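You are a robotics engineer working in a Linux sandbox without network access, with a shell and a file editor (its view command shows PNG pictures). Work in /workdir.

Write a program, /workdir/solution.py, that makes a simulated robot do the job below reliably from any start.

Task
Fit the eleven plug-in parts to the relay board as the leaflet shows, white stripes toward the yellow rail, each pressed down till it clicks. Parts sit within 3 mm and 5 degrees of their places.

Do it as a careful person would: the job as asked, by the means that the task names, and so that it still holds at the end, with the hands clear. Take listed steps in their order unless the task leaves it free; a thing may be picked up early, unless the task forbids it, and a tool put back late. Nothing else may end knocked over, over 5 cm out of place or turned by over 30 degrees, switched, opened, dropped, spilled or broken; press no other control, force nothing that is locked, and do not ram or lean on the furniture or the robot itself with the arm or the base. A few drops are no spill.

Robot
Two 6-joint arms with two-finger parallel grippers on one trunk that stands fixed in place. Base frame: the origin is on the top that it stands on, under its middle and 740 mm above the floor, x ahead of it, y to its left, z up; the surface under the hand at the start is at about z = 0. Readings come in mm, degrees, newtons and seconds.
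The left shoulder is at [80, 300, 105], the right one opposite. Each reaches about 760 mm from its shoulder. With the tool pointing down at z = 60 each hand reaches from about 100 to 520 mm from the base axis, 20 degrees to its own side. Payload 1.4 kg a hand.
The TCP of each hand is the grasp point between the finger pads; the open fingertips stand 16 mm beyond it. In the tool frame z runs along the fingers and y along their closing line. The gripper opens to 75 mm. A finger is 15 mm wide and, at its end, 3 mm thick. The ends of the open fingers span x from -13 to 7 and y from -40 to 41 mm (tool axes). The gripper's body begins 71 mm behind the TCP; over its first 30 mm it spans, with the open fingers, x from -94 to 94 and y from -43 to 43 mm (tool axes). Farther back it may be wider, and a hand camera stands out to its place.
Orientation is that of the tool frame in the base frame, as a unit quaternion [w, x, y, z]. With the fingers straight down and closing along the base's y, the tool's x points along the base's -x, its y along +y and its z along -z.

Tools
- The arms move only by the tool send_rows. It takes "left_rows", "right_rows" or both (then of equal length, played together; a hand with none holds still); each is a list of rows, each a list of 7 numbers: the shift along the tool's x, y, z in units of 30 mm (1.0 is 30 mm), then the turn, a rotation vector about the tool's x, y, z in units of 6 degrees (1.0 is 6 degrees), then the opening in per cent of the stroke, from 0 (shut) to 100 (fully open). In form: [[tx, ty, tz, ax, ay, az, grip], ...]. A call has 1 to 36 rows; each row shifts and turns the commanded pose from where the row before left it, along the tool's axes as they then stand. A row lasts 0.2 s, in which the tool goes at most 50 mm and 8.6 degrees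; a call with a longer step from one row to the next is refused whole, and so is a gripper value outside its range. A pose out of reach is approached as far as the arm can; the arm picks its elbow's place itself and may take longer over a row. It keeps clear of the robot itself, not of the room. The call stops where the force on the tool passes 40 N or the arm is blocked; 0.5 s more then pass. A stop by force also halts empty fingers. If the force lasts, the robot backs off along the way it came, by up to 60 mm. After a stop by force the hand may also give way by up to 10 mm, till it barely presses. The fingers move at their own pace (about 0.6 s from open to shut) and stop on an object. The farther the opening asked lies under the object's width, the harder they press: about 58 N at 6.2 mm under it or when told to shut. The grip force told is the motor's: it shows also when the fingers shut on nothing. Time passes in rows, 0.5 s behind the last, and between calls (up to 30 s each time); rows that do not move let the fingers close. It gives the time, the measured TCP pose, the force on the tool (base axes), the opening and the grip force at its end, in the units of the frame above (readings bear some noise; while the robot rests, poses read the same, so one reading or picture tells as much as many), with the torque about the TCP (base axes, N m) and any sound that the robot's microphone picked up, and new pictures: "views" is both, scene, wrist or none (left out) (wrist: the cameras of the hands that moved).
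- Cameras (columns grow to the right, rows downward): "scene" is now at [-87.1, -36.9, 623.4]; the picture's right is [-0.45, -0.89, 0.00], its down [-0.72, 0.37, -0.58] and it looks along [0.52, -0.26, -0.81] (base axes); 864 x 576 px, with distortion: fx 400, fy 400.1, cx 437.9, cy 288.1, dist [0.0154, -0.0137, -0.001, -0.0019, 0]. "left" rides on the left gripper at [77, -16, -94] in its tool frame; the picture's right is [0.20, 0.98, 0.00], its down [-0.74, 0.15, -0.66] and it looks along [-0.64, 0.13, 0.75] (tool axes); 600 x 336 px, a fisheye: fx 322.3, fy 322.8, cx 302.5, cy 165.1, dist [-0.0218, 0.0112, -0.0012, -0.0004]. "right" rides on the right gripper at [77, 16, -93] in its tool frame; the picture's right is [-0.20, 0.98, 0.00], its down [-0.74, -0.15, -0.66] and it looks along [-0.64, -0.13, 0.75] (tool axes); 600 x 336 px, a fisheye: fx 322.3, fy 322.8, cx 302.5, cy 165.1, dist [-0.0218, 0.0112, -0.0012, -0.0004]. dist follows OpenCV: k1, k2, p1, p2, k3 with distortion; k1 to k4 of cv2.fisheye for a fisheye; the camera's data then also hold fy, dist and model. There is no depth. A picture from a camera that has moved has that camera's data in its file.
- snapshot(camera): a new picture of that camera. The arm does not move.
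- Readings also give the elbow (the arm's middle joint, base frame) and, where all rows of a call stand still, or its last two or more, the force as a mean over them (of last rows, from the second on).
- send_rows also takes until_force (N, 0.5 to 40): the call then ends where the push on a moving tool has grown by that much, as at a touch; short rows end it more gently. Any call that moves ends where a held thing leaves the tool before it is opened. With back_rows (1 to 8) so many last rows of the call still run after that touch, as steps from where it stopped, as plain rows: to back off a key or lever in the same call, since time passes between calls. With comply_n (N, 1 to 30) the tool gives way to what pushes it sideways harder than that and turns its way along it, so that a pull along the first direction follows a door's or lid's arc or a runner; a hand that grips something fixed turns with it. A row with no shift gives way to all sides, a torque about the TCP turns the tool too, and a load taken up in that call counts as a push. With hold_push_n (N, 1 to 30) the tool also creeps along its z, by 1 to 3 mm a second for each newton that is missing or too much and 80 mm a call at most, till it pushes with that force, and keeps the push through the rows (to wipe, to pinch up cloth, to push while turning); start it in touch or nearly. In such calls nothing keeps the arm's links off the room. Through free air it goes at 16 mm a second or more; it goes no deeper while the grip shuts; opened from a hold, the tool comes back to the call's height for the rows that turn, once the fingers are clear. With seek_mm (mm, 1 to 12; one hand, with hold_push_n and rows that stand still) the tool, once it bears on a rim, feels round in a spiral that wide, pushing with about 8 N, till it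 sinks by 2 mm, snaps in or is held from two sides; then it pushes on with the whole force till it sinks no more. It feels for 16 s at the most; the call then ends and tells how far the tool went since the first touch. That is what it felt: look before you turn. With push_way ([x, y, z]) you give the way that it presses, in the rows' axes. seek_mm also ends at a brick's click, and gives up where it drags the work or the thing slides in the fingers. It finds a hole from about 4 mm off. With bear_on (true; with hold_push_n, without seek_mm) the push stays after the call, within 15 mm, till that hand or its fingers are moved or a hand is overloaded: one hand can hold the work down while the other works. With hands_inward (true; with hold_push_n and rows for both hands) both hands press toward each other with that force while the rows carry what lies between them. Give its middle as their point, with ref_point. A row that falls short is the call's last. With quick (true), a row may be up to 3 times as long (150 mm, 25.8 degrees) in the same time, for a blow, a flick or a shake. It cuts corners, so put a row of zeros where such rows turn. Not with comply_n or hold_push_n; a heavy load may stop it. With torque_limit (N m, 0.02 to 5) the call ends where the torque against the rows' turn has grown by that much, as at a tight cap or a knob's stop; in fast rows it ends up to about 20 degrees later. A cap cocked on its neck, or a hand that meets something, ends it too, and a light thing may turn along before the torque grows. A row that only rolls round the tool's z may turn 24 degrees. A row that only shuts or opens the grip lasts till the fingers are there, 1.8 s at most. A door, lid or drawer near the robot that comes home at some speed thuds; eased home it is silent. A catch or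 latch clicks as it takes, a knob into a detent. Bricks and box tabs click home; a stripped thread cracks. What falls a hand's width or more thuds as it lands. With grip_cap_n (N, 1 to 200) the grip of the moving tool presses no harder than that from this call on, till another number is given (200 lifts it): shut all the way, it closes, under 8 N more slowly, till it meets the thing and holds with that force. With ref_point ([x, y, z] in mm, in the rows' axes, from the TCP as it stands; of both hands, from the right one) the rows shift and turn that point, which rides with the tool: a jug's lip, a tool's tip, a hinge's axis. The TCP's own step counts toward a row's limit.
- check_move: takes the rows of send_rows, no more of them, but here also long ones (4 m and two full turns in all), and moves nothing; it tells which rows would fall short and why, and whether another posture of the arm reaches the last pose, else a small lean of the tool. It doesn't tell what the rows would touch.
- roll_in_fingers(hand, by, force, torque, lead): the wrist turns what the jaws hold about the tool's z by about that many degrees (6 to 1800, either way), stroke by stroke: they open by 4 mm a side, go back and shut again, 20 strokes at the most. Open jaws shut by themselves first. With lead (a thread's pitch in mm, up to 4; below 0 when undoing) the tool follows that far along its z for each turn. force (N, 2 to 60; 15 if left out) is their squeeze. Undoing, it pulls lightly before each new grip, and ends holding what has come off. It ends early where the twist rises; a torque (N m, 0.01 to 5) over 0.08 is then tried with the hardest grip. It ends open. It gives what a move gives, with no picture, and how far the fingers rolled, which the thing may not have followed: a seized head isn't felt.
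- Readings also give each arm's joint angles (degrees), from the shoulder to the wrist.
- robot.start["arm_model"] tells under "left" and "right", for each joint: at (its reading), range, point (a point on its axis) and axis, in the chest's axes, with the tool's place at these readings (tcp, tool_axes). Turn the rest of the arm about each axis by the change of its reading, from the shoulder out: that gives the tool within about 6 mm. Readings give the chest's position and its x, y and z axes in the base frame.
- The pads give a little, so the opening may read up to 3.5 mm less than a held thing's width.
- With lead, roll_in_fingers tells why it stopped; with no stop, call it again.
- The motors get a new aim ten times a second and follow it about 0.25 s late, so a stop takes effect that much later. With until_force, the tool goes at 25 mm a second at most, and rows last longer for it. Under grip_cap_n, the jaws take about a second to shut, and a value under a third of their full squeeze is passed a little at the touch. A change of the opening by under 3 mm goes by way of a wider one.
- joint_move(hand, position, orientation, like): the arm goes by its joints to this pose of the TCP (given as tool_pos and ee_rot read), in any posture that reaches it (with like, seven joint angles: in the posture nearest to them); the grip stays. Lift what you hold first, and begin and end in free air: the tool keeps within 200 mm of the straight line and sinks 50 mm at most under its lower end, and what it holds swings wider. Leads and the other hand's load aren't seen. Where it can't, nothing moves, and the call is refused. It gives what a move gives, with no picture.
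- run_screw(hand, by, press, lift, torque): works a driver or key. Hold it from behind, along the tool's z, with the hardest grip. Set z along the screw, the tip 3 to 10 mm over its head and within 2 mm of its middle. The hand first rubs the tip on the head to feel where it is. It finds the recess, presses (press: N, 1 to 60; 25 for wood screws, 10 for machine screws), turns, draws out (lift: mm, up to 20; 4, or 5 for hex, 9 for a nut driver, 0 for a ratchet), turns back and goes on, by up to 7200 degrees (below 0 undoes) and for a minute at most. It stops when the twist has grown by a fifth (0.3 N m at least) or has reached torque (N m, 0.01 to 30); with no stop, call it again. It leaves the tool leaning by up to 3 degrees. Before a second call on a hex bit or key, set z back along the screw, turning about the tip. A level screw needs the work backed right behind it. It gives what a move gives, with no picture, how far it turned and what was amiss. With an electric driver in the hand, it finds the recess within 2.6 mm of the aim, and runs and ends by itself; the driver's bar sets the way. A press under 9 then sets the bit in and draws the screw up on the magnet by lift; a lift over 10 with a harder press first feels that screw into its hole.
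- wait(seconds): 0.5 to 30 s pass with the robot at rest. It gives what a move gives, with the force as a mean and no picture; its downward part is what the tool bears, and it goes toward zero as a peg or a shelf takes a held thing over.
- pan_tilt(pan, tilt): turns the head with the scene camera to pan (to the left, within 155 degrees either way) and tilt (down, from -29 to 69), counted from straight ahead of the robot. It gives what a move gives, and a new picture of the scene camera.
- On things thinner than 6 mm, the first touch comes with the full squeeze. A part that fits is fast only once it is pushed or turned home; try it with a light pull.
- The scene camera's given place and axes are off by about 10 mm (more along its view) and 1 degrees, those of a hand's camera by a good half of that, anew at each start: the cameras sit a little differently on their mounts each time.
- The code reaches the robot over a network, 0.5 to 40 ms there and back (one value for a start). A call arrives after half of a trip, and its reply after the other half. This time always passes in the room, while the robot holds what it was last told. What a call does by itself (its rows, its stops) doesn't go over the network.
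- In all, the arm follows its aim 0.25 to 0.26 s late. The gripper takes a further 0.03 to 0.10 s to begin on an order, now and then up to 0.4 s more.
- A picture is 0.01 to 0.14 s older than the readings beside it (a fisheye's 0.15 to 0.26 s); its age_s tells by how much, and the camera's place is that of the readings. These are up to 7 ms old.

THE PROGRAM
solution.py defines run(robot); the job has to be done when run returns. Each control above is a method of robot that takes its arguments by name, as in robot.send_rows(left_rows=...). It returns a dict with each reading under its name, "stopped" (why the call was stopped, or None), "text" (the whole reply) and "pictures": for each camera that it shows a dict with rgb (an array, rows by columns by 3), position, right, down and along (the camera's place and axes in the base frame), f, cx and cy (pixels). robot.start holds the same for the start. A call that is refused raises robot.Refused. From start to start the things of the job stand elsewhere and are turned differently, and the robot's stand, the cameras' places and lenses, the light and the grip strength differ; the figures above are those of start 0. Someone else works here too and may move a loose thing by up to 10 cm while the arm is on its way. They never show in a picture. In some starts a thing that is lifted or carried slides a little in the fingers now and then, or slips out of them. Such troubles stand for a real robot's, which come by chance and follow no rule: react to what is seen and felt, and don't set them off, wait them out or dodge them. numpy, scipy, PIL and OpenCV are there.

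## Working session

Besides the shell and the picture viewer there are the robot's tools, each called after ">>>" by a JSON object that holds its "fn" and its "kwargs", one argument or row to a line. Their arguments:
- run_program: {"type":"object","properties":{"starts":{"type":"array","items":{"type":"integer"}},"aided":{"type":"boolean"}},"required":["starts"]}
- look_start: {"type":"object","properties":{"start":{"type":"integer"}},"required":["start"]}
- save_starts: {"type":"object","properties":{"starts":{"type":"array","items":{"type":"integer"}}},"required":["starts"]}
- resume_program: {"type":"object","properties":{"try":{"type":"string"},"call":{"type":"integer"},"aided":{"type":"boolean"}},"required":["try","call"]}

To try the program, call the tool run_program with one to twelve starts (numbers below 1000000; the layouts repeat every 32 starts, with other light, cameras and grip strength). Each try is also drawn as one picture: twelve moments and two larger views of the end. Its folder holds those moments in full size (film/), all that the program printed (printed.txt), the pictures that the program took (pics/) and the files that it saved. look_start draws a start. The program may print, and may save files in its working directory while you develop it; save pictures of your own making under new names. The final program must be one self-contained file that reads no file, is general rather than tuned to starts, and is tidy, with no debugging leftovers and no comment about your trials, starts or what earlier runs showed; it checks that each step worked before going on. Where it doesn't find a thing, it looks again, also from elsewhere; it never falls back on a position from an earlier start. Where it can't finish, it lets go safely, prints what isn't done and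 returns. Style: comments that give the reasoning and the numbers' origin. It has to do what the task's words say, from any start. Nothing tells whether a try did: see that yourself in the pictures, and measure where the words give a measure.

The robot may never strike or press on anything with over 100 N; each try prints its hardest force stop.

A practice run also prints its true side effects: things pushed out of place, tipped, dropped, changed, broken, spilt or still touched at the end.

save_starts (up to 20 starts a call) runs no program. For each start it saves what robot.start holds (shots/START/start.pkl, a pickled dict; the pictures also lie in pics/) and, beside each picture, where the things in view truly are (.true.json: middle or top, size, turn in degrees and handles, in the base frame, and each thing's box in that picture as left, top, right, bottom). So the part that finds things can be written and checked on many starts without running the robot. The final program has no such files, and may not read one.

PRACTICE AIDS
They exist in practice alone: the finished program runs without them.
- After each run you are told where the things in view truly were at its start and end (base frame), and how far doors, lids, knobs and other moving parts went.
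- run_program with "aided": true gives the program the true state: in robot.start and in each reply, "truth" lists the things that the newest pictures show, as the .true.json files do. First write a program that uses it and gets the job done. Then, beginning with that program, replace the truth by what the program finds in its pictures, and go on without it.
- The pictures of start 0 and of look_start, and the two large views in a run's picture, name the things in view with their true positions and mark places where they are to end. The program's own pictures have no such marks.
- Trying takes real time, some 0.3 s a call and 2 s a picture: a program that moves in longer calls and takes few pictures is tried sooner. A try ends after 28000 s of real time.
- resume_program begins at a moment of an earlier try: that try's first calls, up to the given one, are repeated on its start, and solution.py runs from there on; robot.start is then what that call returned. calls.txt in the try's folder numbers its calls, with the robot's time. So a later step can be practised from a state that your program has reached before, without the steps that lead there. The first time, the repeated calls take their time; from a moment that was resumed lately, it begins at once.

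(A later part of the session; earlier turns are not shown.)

```bash
cd /workdir; cat src/74_* src/78_*
```

```text
# ------------------------------------------------------------------- planning a part's way

class Plan:
    """The cheapest way of a part into its seat, if need be by way of bare places on the bench,
    where it is set down to be taken anew or by the other hand."""

    REGRASP = 3.0       # what one more setting down costs, next to the costs of `hold_costs`
    PLAY = 3.0          # the least room between an open finger and the part

    def __init__(self, cell, kind, seats, without=()):
        self.cell, self.kind, self.seats, self.grasps = cell, kind, seats, grasps_on(kind)
        self.rooms = {arm: cell.room(arm, without, alone=True) for arm in cell.arms.values()}
        self.seating = {}
        for arm in self.rooms:
            costs = np.where(self.grasps.seating, self.holding(arm, seats), np.inf)
            seat, grasp = np.nonzero(costs < np.inf)
            costs[seat, grasp] += push_costs(arm, seats[seat] @ self.grasps.frames[grasp], seats[seat])
            self.seating[arm] = costs.min(0)

    def holding(self, arm, frames):
        """Costs of holding the part in each of these poses (rows) by each grasp (columns)."""
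        return hold_costs(self.rooms[arm], frames[:, None] @ self.grasps.frames, self.grasps.widths, self.PLAY)

    def stops(self):
        """Poses in which the part can be set down, the cost of going on from each, and for each
        arm the cost of bringing it there, and on, by each grasp."""
        kind, frames, risks = self.kind, [], []
        # A fuse cannot stand on its blades, and a part on its top gains nothing.
        ways = [way for way in kind.lying[:5] if kind.striped or abs(way[2, 0]) < 0.1 and way[2, 2] < 0.5]
        for place, way, heading in itertools.product(self.cell.bare_places(), ways, range(0, 360, 15)):
            axes = about_z(heading) @ way
            middle, lowest = axes @ kind.shape.middle, (kind.shape.hull @ axes[2]).min()
            frames.append(pose(axes, place - (*middle[:2], lowest)))
            risks.append(self.REGRASP + (way[2, 2] < 0.5))
        frames = np.array(frames).reshape(-1, 4, 4)
        holds = {arm: self.holding(arm, frames) for arm in self.rooms}
        onward = self.seating
        for _ in range(3):
            values = risks + np.min([(holds[arm] + self.grasps.costs + onward[arm]).min(1) for arm in holds], 0)
            onward = {arm: np.minimum(self.seating[arm], (holds[arm] + values[:, None]).min(0, initial=np.inf))
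                      for arm in holds}
        return frames, values, onward

    def picks(self, part, penalty):
        """The arms and grasps to take the part with, and their costs, cheapest first."""
        here = {arm: self.holding(arm, part.pose[None])[0] + self.grasps.costs + penalty(arm) for arm in self.rooms}
        costs = {arm: here[arm] + self.seating[arm] for arm in here}
        # A way by a bare place costs 7 or so at the least; it need not be planned if it cannot win.
        if min(cost.min() for cost in costs.values()) > 7:
            costs = {arm: here[arm] + self.stops[2][arm] for arm in here}
        return sorted(((cost[index], arm, index) for arm, cost in costs.items()
                       for index in np.flatnonzero(cost < np.inf)), key=lambda entry: entry[0])

    def destinations(self, arm, load, may_seat=True):
        """Where a part, held as it is, can go: (is a seat, pose), the best first."""
        def costs(frames):
            return hold_costs(self.rooms[arm], frames @ inverse(load.in_tool), load.width, self.PLAY - 1)

        seating = costs(self.seats) if may_seat else np.full(len(self.seats), np.inf)
        for index in np.argsort(seating + push_costs(arm, self.seats @ inverse(load.in_tool), self.seats)):
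            if seating[index] < 6:
                yield True, self.seats[index]
        frames, values, _ = self.stops
        staging = costs(frames) + np.minimum(values, 100)
        for index in np.argsort(staging)[:20]:
            if staging[index] < np.inf:
                yield False, frames[index]

# ------------------------------------------------------------------------ handling parts

def in_axes(frame, information):
    """An information matrix that is given in a frame's axes, in those of the base."""
    axes = np.kron(np.eye(2), frame[:3, :3])
    return axes @ information @ axes.T


class Hands(Inventory):
    """Takes parts up and sets them down. Each step is aimed from a picture taken just before."""

    def approach(self, arm, target):
        """A slow straight move that ends at a touch. Gives how far it stayed short, in mm. The
        joints' friction alone can stop it once, so only a try that gains nothing is a touch."""
        way = unit((target - arm.tool)[:3, 3])
        for _ in range(4):
            before = arm.tool
            arm.slide(target, 10, rest=1, until_force=13)
            short, gained = (target - arm.tool)[:3, 3] @ way, (arm.tool - before)[:3, 3] @ way
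            if short < 1.2:
                return 0.0
            if gained < 0.7 and (arm.reply["stopped"] or arm.force @ way < -5):
                break
        arm.relax()
        return short

    def leave(self, arm, without=()):
        """Draw the hand out from between things."""
        room = self.room(arm, without)
        for distance in (40, 20):
            end = way_out(room, arm.tool, arm.width, arm.load, distance)
            if end is not None:
                return arm.slide(end, 14, rest=1)
        return arm.slide(shifted(arm.tool, -30 * arm.tool[:3, 2]), 10, rest=1)

    def recheck(self, picture, part):
        """Fit a part anew in a close picture. If it is not as it was, it becomes a spot again."""
        bodies = self.bodies([part])
        crop = Crop(picture, part.middle, part.kind.colour, bodies)
        moved = crop.likeliest(part.kind, part.pose, grid_in((-12, -12, 0), (12, 12, 0), 2), UP, (-6, 0, 6), part.middle)
        guess = max((Guess(part.kind, start, part.resting, [crop], bodies, part.prior(2.5, 3, 1.2, 0.7))
                     for start in (part.pose, moved)), key=lambda guess: guess.filled + 1.5 * guess.fit.share)
        if guess.fit.share < 0.3 or guess.filled + 1.5 * guess.fit.share < 1.2:
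            self.lose(part)
            self.notice(picture)
            raise Setback(f"the {part.kind.name} is not where it was")
        self.notice(picture, sure=part)
        return guess.pose

    def lose(self, part, shift=0.0):
        """The part has to be looked at again before anything more is done with it."""
        if part in self.parts:
            self.parts.remove(part)
        self.spots.append(Spot(part.kind.colour, part.middle + shift, 500))

    def reach_for(self, arm, part, tool, opening):
        """Bring the fingers to a pose at a part, aimed anew from 40 mm away. Gives the part's
        pose in the tool frame."""
        hover = way_out(self.room(arm, [part], alone=True), tool, opening)
        if hover is None:
            raise Setback("no straight way to the part")
        self.go(arm, arm.postures_for(hover), opening)
        way, grasp = hover[:3, 3] - tool[:3, 3], inverse(part.pose) @ tool
        seen = self.recheck(self.snap(arm), part)
        tool = within_reach(arm, seen @ grasp)
        arm.slide(within_reach(arm, shifted(tool, 0.7 * way)), rest=1)
        short = self.approach(arm, tool)
        if short > 4:
            self.leave(arm, [part])
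            self.lose(part)
            raise Setback(f"the fingers met something {short:.0f} mm early")
        arm.settle(shifted(tool, (short and short + 0.7) * unit(way)), 1.2)
        return inverse(arm.tool) @ seen

    def pick(self, arm, part, grasp, width, rough=False):
        """Take a part by a grasp (the tool's pose in the part's frame) and lift it."""
        room, tool = self.room(arm, [part], alone=True), part.pose @ grasp
        # Open as wide as leaves the fingers as far from other things as from the part.
        plays = np.array([8, 6, 4.5, 3, 2, 1.5])
        free = [room.gaps(arm.postures_for(tool[None]), width + 2 * play)[0] for play in plays]
        free = [gap[:-1].min() if gap[-1] > min(free[-1][-1], 1.5) - 0.3 else -1 for gap in free]
        opening = min(width + 2 * plays[np.argmax(np.minimum(free, plays))], STROKE)
        in_tool = self.reach_for(arm, part, tool, opening)
        arm.send([], opening=0, rest=1, grip_cap_n=25 if rough else 200)
        # The pads give by up to 3.5 mm.
        if not (arm.width > 4 if rough else width - 4.5 < arm.width < width + 2.5):
            felt = arm.width
            arm.send([], opening=opening, rest=1)
            self.leave(arm, [part])
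            self.lose(part)
            raise Setback(f"the fingers closed to {felt:.1f} mm, not {width:.1f}")
        self.parts.remove(part)
        arm.load = Load(part.kind, in_tool if rough else squared_up(in_tool, grasp), arm.width + 1 if rough else width)
        self.leave(arm)
        self.check_grip(arm)

    def sight_load(self, picture, load):
        """Find how the part now sits in the fingers. It can slide between the pads and turn about
        their closing line, but hardly in other ways. False if it is not made out."""
        kind, tool = load.kind, picture.tool
        expected, pivot = tool @ load.in_tool, apply(tool, (0, 0, 8))
        bodies = self.bodies()
        crop = Crop(picture, apply(expected, kind.shape.middle), kind.colour, bodies)
        slides = grid_in((-10, 0, -8), (10, 0, 12), 2) @ tool[:3, :3].T
        start, spin = expected, 1
        if kind.name == "buzzer":
            # Held by its round can, it can also spin about that.
            start, spin = crop.likeliest(kind, expected, slides[np.linalg.norm(slides, axis=1) < 3], expected[:3, 2],
                                         range(-60, 61, 5), apply(expected, kind.shape.solids[2][1].mean(0))), 3
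        slid = crop.likeliest(kind, start, slides, tool[:3, 1], range(-40, 41, 5), pivot)
        kept, moved = (Guess(kind, frame, False, [crop], bodies, in_axes(tool, stiffness([s, 0.5, s], [1, 2 * s, spin])))
                       for frame, s in ((expected, 1.0), (slid, 3)))
        # The farther it would have slid, the more clearly that has to show.
        due = 1.04 + 0.004 * angle_of(inverse(expected) @ moved.pose) + 0.01 * np.linalg.norm(moved.middle - kept.middle)
        guess = moved if moved.merit > due * kept.merit and moved.fit.share > kept.fit.share - 0.02 else kept
        load.in_tool = inverse(tool) @ guess.pose
        return guess.filled + 1.5 * guess.fit.share > 0.65

    def look_at_load(self, arm):
        """A picture in which the load has been found anew."""
        self.check_grip(arm)
        picture = self.snap(arm)
        if abs(arm.width - arm.load.width + 1) > 3.5 or not self.sight_load(picture, arm.load):
            raise Setback(f"the {arm.load.kind.name} sits amiss in the fingers")
        return picture

    def set_down(self, arm, frame):
        """Set the load down in a pose, and see how it has come to rest."""
        load = arm.load
        hover = way_out(self.room(arm, alone=True), frame @ inverse(load.in_tool), load.width, load)
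        if hover is None:
            raise Setback("no straight way down")
        self.go(arm, arm.postures_for(hover))
        picture = self.look_at_load(arm)
        self.notice(picture, [load.body(picture.tool)])
        tool = frame @ inverse(load.in_tool)
        if hold_costs(self.room(arm), shifted(tool, 1.5 * UP)[None], load.width, 1)[0] == np.inf:
            raise Setback("the part cannot be set down as it now sits")
        arm.slide(shifted(tool, 7 * UP), 14, rest=1)
        part = self.lower_and_release(arm, tool)
        flat = laid_flat(load.kind, part.pose, self.ground)
        if flat is not None:
            part.pose, part.resting = flat, True
        part.pose = self.recheck(self.snap(arm), part)

    def lower_and_release(self, arm, tool):
        """Lower the load till it bears on the bench, and let go of it."""
        load = arm.load
        self.approach(arm, shifted(tool, -6 * UP))
        self.check_grip(arm)
        part = Thing(load.kind, load.kind.shape, arm.tool @ load.in_tool, False, 1.5)
        arm.load = None
        arm.send([], opening=load.width + 12, rest=1)
        self.leave(arm)
        self.parts.append(part)
        return part

    def put_aside(self, arm, topple=False):
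        """Set the load down on a bare place as it hangs in the fingers, or if need be with these
        nearer to upright. To `topple` it, it is tilted so far that it falls onto another side."""
        load, room, held = arm.load, self.room(arm, alone=True), arm.tool[:3, :3]
        upright = rotvec_of(turn_between(held[:, 2], -UP))
        choices = ([held @ about_y(angle) for angle in (70, -70, 50, -50)] if topple
                   else [turn(share * upright) @ held for share in (0, 0.3, 0.6, 1)])
        axes = np.array([about_z(heading) @ choice for choice in choices for heading in range(0, 360, 15)])
        lowest = np.vstack([load.spheres, finger_spheres(load.width + 12)])
        heights = -(axes[:, 2] @ lowest[:, :3].T - lowest[:, 3]).min(1)
        tools = np.array([[pose(rotation, place + (height + 0.5) * UP) for rotation, height in zip(axes, heights)]
                          for place in self.bare_places()]).reshape(-1, len(axes), 4, 4)
        costs = hold_costs(room, tools, load.width, 6) + np.repeat([0, 3, 5, 6], 24)
        costs += np.linalg.norm(tools[..., :3, 3] - self.fitter.base, axis=-1) / 200
        for index in np.argsort(costs.ravel())[:30]:
            tool = tools.reshape(-1, 4, 4)[index]
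            hover = way_out(room, tool, load.width, load) if costs.flat[index] < np.inf else None
            if hover is not None and self.can_go(arm, arm.postures_for(hover)):
                self.go(arm, arm.postures_for(hover))
                return self.lose(self.lower_and_release(arm, tool))
        raise Setback("no place to put the part")

    def drag(self, arm, part, tool, shift):
        """Draw a part along the bench: the fingertips grip better on it than it does on the bench."""
        raised = shifted(tool, 3 * UP)
        self.reach_for(arm, part, raised, 0.0)
        start, tip = shifted(arm.tool, -3 * UP), (0, 0, FINGERTIP)
        shares = np.r_[0, 0, 0, np.linspace(0, 1, int(np.linalg.norm(shift) / 3))]
        arm.bear([shifted(start, share * shift) for share in shares], [-4 * UP + 2 * unit(shift) * (share > 0) for share in shares], tip)
        gone = (arm.tool - start)[:3, 3] * [1, 1, 0]
        self.leave(arm, [part])
        self.lose(part, gone)


def within_reach(arm, tool):
    """The pose itself, or one up to 6 mm nearer to the arm's base if that is needed."""
    inward = unit((arm.base - tool[:3, 3]) * [1, 1, 0])
    for distance in np.arange(0, 6.1, 0.5):
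        if arm.spare(arm.postures_for(shifted(tool, distance * inward))) > 0.5:
            return shifted(tool, distance * inward)
    raise Setback("the part is out of reach")
```

```bash
cd /workdir; cat src/82_*
```

```text
# ------------------------------------------------------------------------------- the job

class Job(Hands):
    """Fits the parts one by one, in the leaflet's order."""

    def __init__(self, robot):
        super().__init__(robot)
        # Grasps that were tried to no avail, by kind: the arm, and the tool's pose.
        self.failures = collections.defaultdict(list)
        self.fetched, self.false_spots = collections.Counter(), []

    def first_look(self):
        """Use the pictures of the start, while the arms still stand as they show them."""
        pictures = self.robot.start["pictures"]
        scene = self.develop(pictures["scene"])
        for hand, arm in self.arms.items():
            self.sight_fingers(self.develop(pictures[hand], arm))
        self.find_fixtures(scene)

    def prepare(self):
        """Find the fixtures, calibrate the arm that has the board, and spot the parts."""
        for heading in (0, -35, 35, -70, 70):
            if not self.leaflet:
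                self.find_fixtures(self.overlook(400 * about_z(heading)[:, 0]))
        if not self.leaflet:
            raise Setback("the board or the leaflet is not to be seen")
        self.look_round()
        self.make_ready(self.fitter)
        self.board.doubt = 1.0
        for block in self.look_round():
            self.look_down(self.fitter, block.middle)

    def make_ready(self, arm):
        if arm not in self.calibrated:
            self.calibrate(arm, 7 if arm is self.fitter else 5)
            self.calibrated.add(arm)

    # ---- finding

    def known(self, kind):
        """A part of this kind whose pose is known, after looking at the spots of its colour."""
        def remoteness(thing):
            seen_before = sum(np.linalg.norm(thing.middle - point) < 40 for point in self.false_spots)
            return np.linalg.norm(thing.middle - self.board.middle) + 1000 * seen_before

        for _ in range(8):
            parts = [part for part in self.parts if part.kind is kind]
            spots = [spot for spot in self.spots if spot.colour == kind.colour]
            if parts or not spots:
                break
            self.examine(min(spots, key=remoteness))
        return min(parts, key=remoteness, default=None)

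    def examine(self, spot):
        """Inspect a spot with the nearer arm, and with the other if that leaves it unclear."""
        for arm in sorted(self.arms.values(), key=lambda arm: arm is not self.nearest_arm(spot.middle)):
            if np.linalg.norm(spot.middle - arm.base) < 800:
                self.make_ready(arm)
                part = self.inspect(spot, arm)
                if part:
                    return part
                if not self.seen_unclearly:
                    break
        self.false_spots.append(spot.middle)
        self.forget_spots(spot.colour, spot.middle)
        return None

    def find(self, kind):
        """A part of this kind, or None. If none is known, look round with the head, and then with
        the hands at all that the head cannot see to be bare bench."""
        part = self.known(kind)
        if not part:
            self.look_round()
            part = self.known(kind)
        hidden = BENCH_GRID[self.on_bench(BENCH_GRID) & ~self.clear_now]
        while not part and len(hidden) > 12:
            crowd = [len(near) for near in KDTree(hidden).query_ball_point(hidden, 90)]
            point = hidden[np.argmax(crowd)]
            arm = self.nearest_arm(point)
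            self.make_ready(arm)
            picture = self.look_down(arm, point)
            distances = np.linalg.norm(hidden - point, axis=1)
            looked_at = np.array([distance < 60 or distance < 130 and bool(picture and self.unhidden(picture, other + 12 * UP))
                                  for other, distance in zip(hidden, distances)])
            hidden, part = hidden[~looked_at], self.known(kind)
        return part

    # ---- bringing a part to its socket

    def seats(self, name, kind):
        seat = self.board.pose @ seat_of(name, kind)[0]
        return np.array([seat] if kind.striped else [seat, seat @ pose(about_z(180))])

    def shunned(self, arm, kind, tools):
        """A cost for grasps that are like ones that have failed."""
        costs = np.zeros(len(tools))
        for hand, tool in self.failures[kind]:
            turned = np.abs(tools[:, :3, :3] - tool[:3, :3]).sum((1, 2))
            costs += (hand is arm) * 4 * np.exp(-turned / 1.5) * (np.linalg.norm(tools[:, :3, 3] - tool[:3, 3], axis=1) < 50)
        return costs

    def advance(self, name, part):
        """One step with a part: into its socket, or to where that is easier."""
        kind = part.kind
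        for spot in [spot for spot in self.spots if np.linalg.norm(spot.middle - part.middle) < 75]:
            if spot in self.spots:
                self.examine(spot)
        if part not in self.parts:
            return
        plan = Plan(self, kind, self.seats(name, kind), [part])
        tools = part.pose @ plan.grasps.frames
        picks = plan.picks(part, lambda arm: self.shunned(arm, kind, tools) + (arm is not self.fitter))
        for _, arm, index in picks[:25]:
            if self.can_reach(arm, plan.rooms[arm], tools[index], plan.grasps.widths[index] + 6):
                self.failures[kind].append((arm, tools[index]))
                self.pick(arm, part, plan.grasps.frames[index], plan.grasps.widths[index])
                return self.deliver(arm, name, plan, plan.grasps.seating[index])
        return self.shift_roughly(part, plan.rooms)

    def can_reach(self, arm, room, tool, opening):
        hover = way_out(room, tool, opening)
        if hover is not None and self.can_go(arm, arm.postures_for(hover), opening):
            self.make_ready(arm)
            return True
        return False

    def shift_roughly(self, part, rooms):
        """Fetch or drag a part that no proper grasp can take where it lies."""
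        kind, options = part.kind, []
        for arm, room in rooms.items():
            found = rough_grasps(room, part)
            shunned = self.shunned(arm, kind, np.array([tool for _, tool, _ in found]).reshape(-1, 4, 4))
            options += [(cost + extra, arm, tool, width, None) for (cost, tool, width), extra in zip(found, shunned)]
            for rank, shift in enumerate(drag_shifts(room, part)[:12:3]):
                tools = np.array(drag_touches(room, part, shift)).reshape(-1, 4, 4)
                costs = 5 + rank / 2 + np.arange(len(tools)) / 40 + self.shunned(arm, kind, tools)
                options += [(cost, arm, tool, 0.0, shift) for cost, tool in zip(costs, tools)]
        for _, arm, tool, width, shift in sorted(options, key=lambda option: option[0])[:150]:
            if self.can_reach(arm, rooms[arm], tool, width and width + 3):
                self.failures[kind].append((arm, tool))
                if shift is not None:
                    return self.drag(arm, part, tool, shift)
                self.pick(arm, part, inverse(part.pose) @ tool, width, rough=True)
                # If fetching it once has not helped, it lies on a side that no grasp can undo.
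                self.fetched[kind] += 1
                return self.put_aside(arm, topple=self.fetched[kind] % 2 == 0)
        self.lose(part)
        raise Setback(f"no way to get at the {kind.name}")

    def deliver(self, arm, name, plan, may_seat):
        load = arm.load
        self.look_at_load(arm)
        for is_seat, frame in plan.destinations(arm, load, may_seat):
            tool = frame @ inverse(load.in_tool)
            hover = shifted(tool, 32 * UP) if is_seat else way_out(plan.rooms[arm], tool, load.width, load)
            if hover is not None and self.can_go(arm, arm.postures_for(hover)):
                if not is_seat:
                    return self.set_down(arm, frame)
                self.go(arm, arm.postures_for(hover))
                return self.insert(arm, name, inverse(self.board.pose) @ frame)
        raise Setback(f"the {load.kind.name} cannot go anywhere as it is held")

    # ---- plugging in

    def aim(self, arm, seat):
        """The tool's pose when the load is home, from one picture of both load and socket."""
        picture = self.look_at_load(arm)
        others = [*self.bodies([self.board]), arm.load.body(picture.tool)]
        fit = Fit([picture], BOARD, self.board.pose, stiffness(2.5, 0.8), (8, 5, 3, 2, 2), others,
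                  pivot=apply(self.board.pose, seat[:3, 3]))
        target = (fit.pose if fit.share > 0.3 else self.board.pose) @ seat @ inverse(arm.load.in_tool)
        if hold_costs(self.room(arm), shifted(target, 2 * UP)[None], arm.load.width, 0.5)[0] == np.inf:
            raise Setback(f"the {arm.load.kind.name} cannot be seated as it now sits")
        return target

    def insert(self, arm, name, seat):
        """Plug the load into its socket, from above it, till it clicks."""
        load = arm.load
        arm.slide(shifted(self.aim(arm, seat), 19 * UP), rest=1)
        for _ in range(3):
            target = self.aim(arm, seat)
            arm.slide(shifted(target, 16 * UP), rest=1)
            arm.settle(shifted(target, 13 * UP), 1.0)
            arm.slide(shifted(target, 9 * UP), 2, rest=1)
            if self.push_home(arm, target):
                break
            arm.slide(shifted(target, 20 * UP), 6, rest=1)
        else:
            self.leave(arm)
            raise Setback(f"the {load.kind.name} does not go into {name}")
        arm.load = None
        arm.send([], opening=load.width + 7, rest=1)
        self.leave(arm)
        self.fitted[name] = Thing(load.kind, load.kind.shape, self.board.pose @ seat, doubt=0.5)
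        self.confirm(name, arm, [self.snap(arm)], popped="pop" in arm.sounds.rpartition("snap")[2])

    def push_home(self, arm, target):
        """Let the pins feel for their slots, then press harder and harder. True at the click."""
        pins, arm.sounds = arm.load.in_tool[:3, 3], ""
        start = shifted(target, 7 * UP)
        arm.bear([start], [-3 * UP], pins, rest=2)
        for sideways in (1.6, 2.4, 3.2):
            # Against the friction of pins and joints, 2.4 N move the part about 3 mm.
            angles = np.radians(np.arange(30, 361, 30))
            circle = np.c_[sideways * np.cos(angles), sideways * np.sin(angles), np.full(12, -3)]
            arm.bear([start] * 13, [*circle, -3 * UP], pins)
            self.check_grip(arm)
            here = arm.tool
            for force in (7, 12, 17, 22, 27):
                if "snap" in arm.sounds:
                    break
                before = arm.tool[2, 3]
                arm.bear([shifted(here, (target[2, 3] + 1 - here[2, 3]) * UP)], [-force * UP], pins)
                # Pins that stand on the socket's floor are not forced.
                if force >= 12 and arm.tool[2, 3] > max(before - 1, target[2, 3] + 5):
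                    break
            if "snap" in arm.sounds:
                return True
        return False

    # ---- checking

    def shows_seated(self, part, pictures):
        """Whether the pictures show a part in its seat, and its stripe on the right side."""
        bodies = self.bodies([part])
        crops = [Crop(picture, part.middle, part.kind.colour, bodies) for picture in pictures]
        right, wrong = (Guess(part.kind, part.pose @ pose(about_z(angle)), False, crops, bodies, stiffness(1.5, 0.7))
                        for angle in (0, 180))
        return (right.filled + 1.5 * right.fit.share > 1.0 and is_seated(right.pose, part)
                and (not part.kind.striped or right.merit > 0.97 * wrong.merit))

    def confirm(self, name, arm, pictures, popped=False):
        """Make sure of a part that has clicked. If in doubt, it is inspected like a loose one; it
        counts as loose if it is then found elsewhere, is gone, or was heard to come out."""
        part = self.fitted[name]
        if pictures and not popped and self.shows_seated(part, pictures):
            return
        del self.fitted[name]
        try:
            found = self.inspect(Spot(part.kind.colour, part.middle, 500), arm)
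        except Setback:
            found, self.seen_unclearly = None, True
        # A green part is hard to make out on the green board, so there the click is believed.
        unsure = not found and (self.seen_unclearly or part.kind.colour == "green")
        if popped or not (unsure or found and is_seated(found.pose, part)):
            raise Setback(f"the {part.kind.name} is not seated in {name}")
        self.parts = [other for other in self.parts if other is not found]
        self.forget_spots(part.kind.colour, part.middle)
        self.fitted[name] = part

    def review(self):
        """Look the whole board over from above."""
        arm = self.fitter
        pictures = [self.look_down(arm, apply(self.board.pose, (x, 0, PCB_TOP))) for x in (-60, 60)]
        for name in list(self.fitted):
            with self.trying(name):
                self.confirm(name, arm, [picture for picture in pictures if picture])

    # ---- the whole

    @property
    def troubles(self):
        """A picture that shows nothing of use can leave a fit without data: a setback too."""
        return Setback, self.robot.Refused, ValueError, IndexError, cv2.error

    @contextlib.contextmanager
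    def trying(self, what):
        """After a setback the hands are made free, and the job goes on."""
        try:
            yield
        except self.troubles as trouble:
            print(f"setback at {what}: {trouble}")
            self.free_hands()

    def free_hands(self):
        """Draw the hands out from between things and set down what they hold: on a bare place,
        or as a last resort straight below, so that nothing is ever dropped."""
        for arm, last_resort in itertools.product(self.arms.values(), (False, False, False, True)):
            try:
                self.check_grip(arm)
                spheres = arm.load and arm.load.spheres
                if not arm.parked and self.room(arm, travel=True).gaps(arm.posture[None], arm.width, spheres).min() < 0:
                    self.leave(arm)
                if arm.load and last_resort:
                    height = apply(arm.tool, spheres[:, :3])[:, 2].min()
                    self.lose(self.lower_and_release(arm, shifted(arm.tool, -height * UP)))
                elif arm.load:
                    self.put_aside(arm)
            except self.troubles as trouble:
                print(f"setback at freeing the {arm.hand} hand: {trouble}")

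    def fit(self, name, kind):
        """A part may have to be dragged, fetched, turned and handed over before it can go in."""
        for _ in range(10):
            with self.trying(name):
                part = self.find(kind)
                if not part:
                    print(f"no {kind.name} is to be found")
                    break
                self.advance(name, part)
            if name in self.fitted:
                del self.failures[kind], self.fetched[kind]
                break

    def fit_all(self, step):
        """What fails is tried again after the rest of its step, which may have been in the way."""
        for name in 2 * list(step):
            if name not in self.fitted:
                self.fit(name, KINDS[step[name]])

    def assemble(self):
        with self.trying("the first look"):
            self.first_look()
        for _ in range(3):
            with self.trying("getting ready"):
                self.prepare()
                break
        else:
            return
        for step in STEPS:
            self.fit_all(step)
        with self.trying("the last look"):
            self.review()
        self.fit_all(PARTS)

    def work(self):
        try:
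            self.assemble()
            for arm in 2 * list(self.arms.values()):
                with self.trying("drawing back"):
                    if self.leaflet and not arm.parked:
                        self.park(arm)
        except Stuck as stuck:
            print(stuck)
            with contextlib.suppress(Stuck):
                self.free_hands()
        left = [f"{name} ({kind})" for name, kind in PARTS.items() if name not in self.fitted]
        print("not fitted: " + ", ".join(left) if left else "all eleven parts are fitted")


def is_seated(frame, part):
    """The task's limits: 3 mm and 5 degrees. A fuse fits either way round."""
    miss = inverse(part.pose) @ frame
    angle = min(angle_of(about_z(spin) @ miss[:3, :3]) for spin in ((0,) if part.kind.striped else (0, 180)))
    return np.linalg.norm(apply(miss, part.shape.middle) - part.shape.middle) < 3 and angle < 5


def run(robot):
    Job(robot).work()
```

```bash
cd /workdir; cat dev/rec.py; cat dev/lg.sh dev/res.sh dev/ed.py; cat tmp/c5.py tmp/c2.py; cat dev/dv.py; ls runs | tail -20
```

```text
# ---- dev harness
import pickle, time, traceback, builtins, os, io
np.set_printoptions(precision=1,suppress=True,linewidth=200)
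def log(*a):
    with open('log.txt','a') as f: builtins.print(*a,file=f)
K57=np.array([1,1,1,57.3,57.3,57.3])
class Rec:
    def __init__(s,robot): s.r=robot;s.start=robot.start;s.Refused=robot.Refused;s.n=0;s.truth=robot.start.get('truth');s.clock=0;s.npic=0;s.verbose=False
    def __getattr__(s,n):
        f=getattr(s.r,n)
        def g(**k):
            r=f(**k);s.n+=1;s.clock=r.get('clock',s.clock)
            with open('calls.pkl','ab') as fh:pickle.dump((s.n,n,k,{q:v for q,v in r.items() if q not in('pictures','truth')}),fh)
            if r.get('truth'):s.truth=r['truth']
            odd={q:v for q,v in r.items() if not q.startswith(('left','right','taken','stopped in','the right tool','the left tool','stops so','chest','head','clock','text','pictures','truth')) and v is not None}
            if odd and odd!={'heard':'snap'} and 'as much as was asked' not in str(odd):log('   !',s.n,{q:str(v)[15:95] if q=='stopped' else v for q,v in odd.items()})
            return r
        return g
_develop=Cell.develop
def develop(self,data,arm=None):
    p=_develop(self,data,arm);R=self.robot;R.npic+=1;p.no=R.npic;os.makedirs('p',exist_ok=True)
    d=dict(raw=p.raw,camera=p.camera,told=p.told,pose=p.pose,size=p.size,fisheye=p.fisheye,focal=p.focal,centre=p.centre,distortion=p.distortion,width=arm.width if arm else 0,
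        tint=self.tints.get(p.camera),truth=R.truth,call=R.n,board=self.board and self.board.pose,by=[f.name for f in traceback.extract_stack()[-5:-1]],
        things=[(t.kind if isinstance(t.kind,str) else t.kind.name,t.pose) for t in (*self.kitting,*self.parts,*self.fitted.values(),*[self.leaflet]*bool(self.leaflet))],**{k:getattr(p,k) for k in('read','causes','tool') if hasattr(p,k)})
    pickle.dump(d,open(f'p/{p.no}.pkl','wb'));return p
Cell.develop=develop
def note(p,*a):
    with open('notes.pkl','ab') as f:pickle.dump((p.no,p.pose,getattr(p,'tool',None),*a),f)
class Pk(pickle.Pickler):
    def persistent_id(s,o):
        if isinstance(o,Rec):return ('robot',)
        if isinstance(o,type) and globals().get(o.__name__) is o:return('g',o.__name__)
        if isinstance(o,Kind):return('kind',o.name)
        if isinstance(o,Shape):
            for n in('BOARD','LEAFLET','KITTING_BLOCK'):
                if globals()[n] is o:return('g',n)
            for k in KINDS.values():
                if k.shape is o:return('shape',k.name)
def checkpoint(cell,**extra):
    R=cell.robot;Pk(open(f'state{R.n}.pkl','wb')).dump((cell,extra))
def restore(robot,path):
    class U(pickle.Unpickler):
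        def persistent_load(s,i):return robot if i[0]=='robot' else globals()[i[1]] if i[0]=='g' else KINDS[i[1]] if i[0]=='kind' else KINDS[i[1]].shape
        def find_class(s,m,n):return ValueError if n=='Refused' else globals()[n] if n in globals() and not m.startswith(('numpy','collections','builtins')) else super().find_class(m,n)
    return U(open('/workdir/runs/'+path,'rb')).load()
def wrap(cls,name,after):
    old=getattr(cls,name)
    def new(self,*a,**k):
        try:r=old(self,*a,**k)
        except Setback as e:log(' X',self.robot.n,self.robot.npic,name,e,*GS[-1:]);raise
        after(self,r,*a,**k);return r
    setattr(cls,name,new)
def near_truth(self,kind,p):
    ts=[t for t in self.robot.truth or [] if kind.name.split()[-1] in t['name'] and np.linalg.norm(p-t['centre'])<30]
    return min(ts,key=lambda t:np.linalg.norm(p-t['centre'])) if ts else None
FAM=[(335,-300,-90),(335,-200,-90),(449.1,-187.4,-45),(378.3,-187.4,-45),(378.3,-116.7,-45),(378.3,-258.1,-45)]
def gauge(self):
    f=min(FAM,key=lambda f:np.linalg.norm(self.board.pose[:2,3]-f[:2]));return self.board.pose@inverse(pose(about_z(f[2]),(*f[:2],0)))
def told(self,kind,T):
    T=inverse(gauge(self))@T;m=apply(T,kind.shape.middle);t=near_truth(self,kind,m)
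    return f"{kind.name} {m} yaw {heading_of(T[:,0]):.0f} tilt {np.degrees(np.arccos(np.clip(T[2,2],-1,1))):.0f}"+(f" | true {t['name'][:9]} {t['centre']} {t['yaw']} {t['tilt']}" if t else '')
wrap(Cell,'calibrate',lambda s,r,a,n:log('calibrated',a.hand,r,'pic',s.robot.npic,np.round(s.survey.strains[-r:]),s.survey.stands[a.hand]*K57,a.errors[0]))
wrap(Inventory,'inspect',lambda s,r,sp,*a:log('inspect',s.robot.npic,sp.colour,sp.middle,'->',r and told(s,r.kind,r.pose)))
wrap(Hands,'recheck',lambda s,r,p,part:(log('  recheck',p.no,twist_between(part.pose,r,part.middle)*K57,GS[-1],told(s,part.kind,r)),note(p,'part',part.kind.name,r)))
wrap(Hands,'approach',lambda s,r,a,t:r>0 and log('  approach',s.robot.n,'short %.1f'%r,(a.tool-t)[:3,3]))
wrap(Hands,'pick',lambda s,r,a,part,g,w,rough=False:log('  picked',s.robot.n,a.hand,'rough'*rough,'width %.1f of %.1f'%(a.width,w),apply(g,(0,0,16)),g[:3,2]))
wrap(Hands,'drag',lambda s,r,a,part,t,sh:log('  dragged',s.robot.n,a.hand,sh,t[:3,2],t[:3,0],a.read))
wrap(Hands,'put_aside',lambda s,r,a,**k:log('  aside',s.robot.n,k,s.spots[-1].middle))
wrap(Hands,'set_down',lambda s,r,a,f:log('  set down',s.robot.n))
wrap(Inventory,'look_round',lambda s,r:log('look round',s.robot.npic,*['%s(%d,%d)'%(q.colour[:3],*q.middle[:2]) for q in s.spots],len(s.kitting),len(r)))
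_ph=Job.push_home
def push_home(self,arm,target):
    tr=[];ob=Arm.bear
    def bear(a,T,F,*x,**k):
        r=ob(a,T,F,*x,**k);tr.append('%s%.0f:%.1f'%('o'*(len(F)>1),-F[-1][2],a.tool[2,3]-target[2,3])+('!' if 'snap' in a.reply.get('heard','') else ''));return r
    Arm.bear=bear
    try:r=_ph(self,arm,target)
    finally:Arm.bear=ob
    log('  push',self.robot.n,arm.load.kind.name,r,*tr,'end',twist_between(target,arm.tool,(target@arm.load.in_tool)[:3,3])*K57,'F',arm.force,'z',target[:3,2]);return r
Job.push_home=push_home
_fit=Job.fit
def fit(self,name,kind):
    log('==',name,'call',self.robot.n,'pic',self.robot.npic,'t %.0f cpu %.0f'%(self.robot.clock,time.process_time()));checkpoint(self);_fit(self,name,kind)
Job.fit=fit
def print(*a):log('PRINT',*a)
_run=run
def run(robot):
    try:_run(Rec(robot))
    except Exception:log(traceback.format_exc());builtins.print('CRASH')
    log('== end cpu %.0f'%time.process_time())
_sl=Hands.sight_load
def sight_load(self,p,load):
    b=load.in_tool;r=_sl(self,p,load);log('  load',p.no,r,twist_between(b,load.in_tool,np.array([0,0,8.]))*K57,*GS[-2:]);note(p,'load',load.kind.name,p.tool@load.in_tool);return r
Hands.sight_load=sight_load
GS=[]
_Gi=Guess.__init__
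def Gi(s,*a,**k):
    _Gi(s,*a,**k)
    if len(a)>5:GS.append('%.2f/%.2f/%.0f'%(s.filled,s.fit.share,s.merit))
Guess.__init__=Gi

_ss=Job.shows_seated
def shows_seated(self,part,ps):
    r=_ss(self,part,ps);log('  seated',ps and ps[-1].no,part.kind.name,r,*GS[-2:]);return r
Job.shows_seated=shows_seated
_fh=Job.free_hands
def free_hands(self):
    import sys
    if sys.exc_info()[0] not in(None,Setback):log(traceback.format_exc())
    checkpoint(self);_fh(self)
Job.free_hands=free_hands
#!/bin/bash
# brief log of a run: only what is out of the ordinary
for r in "$@"; do echo "#### $r"; grep -v "^  load.*True\|^  seated.*True\|^  recheck\|^  approach\|^look round\|^  set down\|^  File\|^    \|^$" /workdir/runs/$r/log.txt | awk '/^inspect/{ if ($0 ~ /None/) print; next} /^  picked/{ if ($0 ~ /rough/) print "  rough",$2,$3; else printf "%s","p"substr($3,1,1)" "; next} /^  push/{ if ($0 ~ /False/) print substr($0,1,110); next} /^== /{printf "\n%s c%s t%s ",$2,$4,$8; next} /^calib/{print substr($0,1,60);next} /^  dragged/{print substr($0,1,44);next} {print substr($0,1,170)}' | grep -v "^$"; done
#!/bin/bash
# usage: dev/res.sh 021_start21 239 "F2 K1"   (builds solution.py that resumes there and fits these)
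cat > /workdir/dev/exp_res.py <<F
def run(robot):
    robot=Rec(robot);c,x=restore(robot,'$1/state$2.pkl');c.__dict__.pop('troubles',None);robot.n=$2
    for a in c.arms.values():a.take(robot.start)
    try:
        for name in '$3'.split():c.fit(name,KINDS[PARTS[name]])
    except Exception:log(traceback.format_exc())
    log('end',list(c.fitted))
F
cd /workdir; python3 dev/build.py rec.py exp_res.py
import re,glob
def rep(f,a,b,n=1):
    p=glob.glob(f'/workdir/src/{f}*.py')[0];s=open(p).read()
    assert s.count(a)>=1,(f,'missing',a[:70])
    assert n==0 or s.count(a)==n,(f,s.count(a),a[:70])
    open(p,'w').write(s.replace(a,b))
def between(f,start,end,b):
    "replace from start up to (not including) end"
    p=glob.glob(f'/workdir/src/{f}*.py')[0];s=open(p).read()
    assert s.count(start)==1,(f,s.count(start),start)
    i=s.index(start);j=len(s) if end is None else s.index(end,i+len(start))
    open(p,'w').write(s[:i]+b+s[j:])
import sys;sys.path.insert(0,'/workdir/dev')
from dv import *
K57=np.array([1,1,1,57.3,57.3,57.3])
k=KINDS['buzzer']
Ps=[P_('021_start26',n) for n in (35,36,37,38)]
c=load_state('021_26/state34.pkl')[0]
for a in ((0,1),(0,1,2),(1,2,3)):
    g=locate([k],[Ps[i] for i in a],np.array([184.,-280,12]),c.bodies(),c.ground)
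    print(a,[(int(heading_of(q.pose[:,0])),round(q.filled,2),round(q.fit.share,2),int(q.merit),int(q.stripe)) for q in g[:4]],is_clear(g,len(a)))
ims=[]
for run in sorted(glob.glob('runs/021_start*')):
    run=run[5:]
    N=[n for n in notes(run) if n[3]=='load' and n[4]=='buzzer']
    st=sorted(glob.glob(f'runs/{run}/state*.pkl'),key=lambda s:int(s.split('state')[1][:-4]))[0]
    for no,p,tool,what,kn,T in N[:3]:
        P=P_(run,no);P.pose=p;P.tool=tool;P.fingers=[(P.finger_shape,tool)]
        h=Hands.__new__(Hands);h.bodies=lambda:[(shapeof(n),T) for n,T in P.things]+[(BOARD,P.board)]
        L=Load(k,inverse(tool)@T,19.5);b=L.in_tool;r=h.sight_load(P,L)
        print(run,no,r,twist_between(b,L.in_tool,np.array([0,0,8.]))*K57)
        if run=='021_start0':ims.append(show(P,[outline(P,k.shape,tool@L.in_tool)],3,(P.project(apply(T,k.shape.middle)),70)))
cv2.imwrite('tmp/m.png',np.hstack(ims))
import sys;sys.path.insert(0,'/workdir/dev')
from dv import *
C=calls(sys.argv[1]);h=sys.argv[4] if len(sys.argv)>4 else 'right'
for n in range(int(sys.argv[2]),int(sys.argv[3])+1):
    nm,k,r=C[n]
    rows=k.get(h+'_rows')
    print(n,nm,len(rows) if rows else '',{q:v for q,v in k.items() if 'rows' not in q and nm=='send_rows'},np.round(r.get(h+'_tool_pos',0),1),np.round(r.get(h+'_ft_force',0),0),r.get(h+'_width'),np.delete(r.get(h+'_joint angles',[0]*3),2),r.get('stopped') or '',[ v for q,v in r.items() if 'reach' in q] or '', r.get('heard',''))
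import os,sys,pickle,json,glob,time
os.environ['OMP_NUM_THREADS']='1';os.environ['OPENBLAS_NUM_THREADS']='1'
sys.path.insert(0,'/workdir/dev');os.chdir('/workdir')
from lib import *
import lib
from mont import mont
np.set_printoptions(precision=2,suppress=True,linewidth=200)
def shot(s): return pickle.load(open(f'/workdir/shots/{s}/start.pkl','rb'))
def truth(s):
    seen={}
    for c in ['scene','right','left']:
        for th in json.load(open(f'/workdir/shots/{s}/pics/000_{c}.true.json'))['things']: seen.setdefault((th['name'],tuple(th['centre'])),th)
    return list(seen.values())
def show(P,pts=(),sc=2,crop=None,gamma=.8):
    im=P.rgb;o=np.zeros(2)
    if crop is not None:
        c,r=crop;o=np.round(c).astype(int)-r
        im=np.pad(im,((2*r,2*r),(2*r,2*r),(0,0)))[max(0,o[1]+2*r):max(0,o[1]+4*r),max(0,o[0]+2*r):max(0,o[0]+4*r)]
        if im.shape[:2]!=(2*r,2*r): im=np.zeros((2*r,2*r,3),np.float32)
    im=cv2.resize(im[:,:,::-1],None,fx=sc,fy=sc,interpolation=cv2.INTER_CUBIC)
    im=np.clip((np.maximum(im,0)/255.)**gamma*255,0,255).astype(np.uint8)
    for uv,col in zip(pts,[(0,0,255),(255,0,255),(0,255,255),(255,255,0)]*9):
        for u in np.reshape(uv,(-1,2))-o:
            if np.abs(u).max()<5000:cv2.circle(im,(int((u[0]+.5)*sc*16-8),int((u[1]+.5)*sc*16-8)),12,col,-1,cv2.LINE_AA,4)
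    return im
def outline(P,S,T,others=()):
    e=Edges(P,S,T,others);return P.project(apply(T,e.local))
def label(im,t,y=14): 
    cv2.putText(im,str(t),(3,y),0,.45,(0,0,0),3);cv2.putText(im,str(t),(3,y),0,.45,(255,255,255),1);return im
def rec(run): return pickle.load(open(f'/workdir/runs/{run}/rec.pkl','rb'))
def pic(d,tints=None):
    P=Picture.__new__(Picture);P.__dict__.update(d);P.fingers=[];P.weighed=False
    if P.camera!='scene':P.finger_shape=finger_shape(round(P.width,1));P.fingers=[(P.finger_shape,P.tool)]
    if tints:P.balance(tints[P.camera])
    return P
class Stub:
    def __init__(s,start):s.start=start;s.truth=None
def cell_of(D):
    c=Cell(Stub(D['start']))
    for h in c.arms:c.arms[h].errors=D['errors'][h].copy()
    c.survey.mounts={k:v.copy() for k,v in D['mounts'].items()};c.tints=D['tints']
    c.board=Thing('board',BOARD,D['board'],doubt=2);c.leaflet=Thing('l',LEAFLET,D['leaflet'],doubt=5);c.wall=D['wall']
    return c
RUNS8=[f'008_start{s}' for s in(1,2,6,18,21,31)]
def part_views(runs=RUNS8):
    out=[]
    for run in runs:
        D=rec(run)
        for i,p in enumerate(D['pics']):
            if isinstance(p['tag'],tuple):
                P=pic(p,D['tints']);P.run=run;P.i=i;P.t=p['tag'][1];P.c=np.array(P.t['centre']);out.append(P)
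    return out
NAME={'plug-in buzzer':'buzzer','three-way terminal block':'3-way terminal block','four-way terminal block':'4-way terminal block','six-way terminal block':'6-way terminal block'}
def kind_of(t):return KINDS[NAME.get(t['name'],t['name'])]
def kinds_like(k):return [q for q in KINDS.values() if q.colour==k.colour]
def wire(P,k,T):
    S=k.shape;pts=apply(T,S.edge_points);d=np.linalg.norm(pts-P.eye,axis=1)
    return P.project(pts[cast([(S,T)],P.eye,unit(pts-P.eye))[0]>d-.5])
def stream(path):
    f=open(path,'rb')
    while True:
        try:yield pickle.load(f)
        except EOFError:return
def calls(run):return {c[0]:c[1:] for c in stream(f'/workdir/runs/{run}/calls.pkl')}
def notes(run):return list(stream(f'/workdir/runs/{run}/notes.pkl'))
def P_(run,no):
    d=pickle.load(open(f'/workdir/runs/{run}/p/{no}.pkl','rb'));P=pic(d);P.balance(d['tint'] if d['tint'] is not None else log_chroma(BENCH_COLOUR));return P
def shapeof(n):return {'kitting block':KITTING_BLOCK,'leaflet':LEAFLET,'board':BOARD}.get(n) or KINDS[n].shape
def load_state(path):
    class U(pickle.Unpickler):
        def persistent_load(s,i):return None if i[0]=='robot' else getattr(lib,i[1]) if i[0]=='g' else KINDS[i[1]] if i[0]=='kind' else KINDS[i[1]].shape
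        def find_class(s,m,n):return ValueError if n=='Refused' else getattr(lib,n) if hasattr(lib,n) and not m.startswith(('numpy','collections','builtins')) else super().find_class(m,n)
    return U(open('/workdir/runs/'+path.replace('_','_start',1),'rb')).load()
017_start5
018_start4
019_start26
020_start26
021_start0
021_start18
021_start21
021_start26
021_start29
021_start30
022_start0
023_start21
024_start29
025_start30
026_start10
026_start13
026_start15
026_start19
026_start32
026_start53
```

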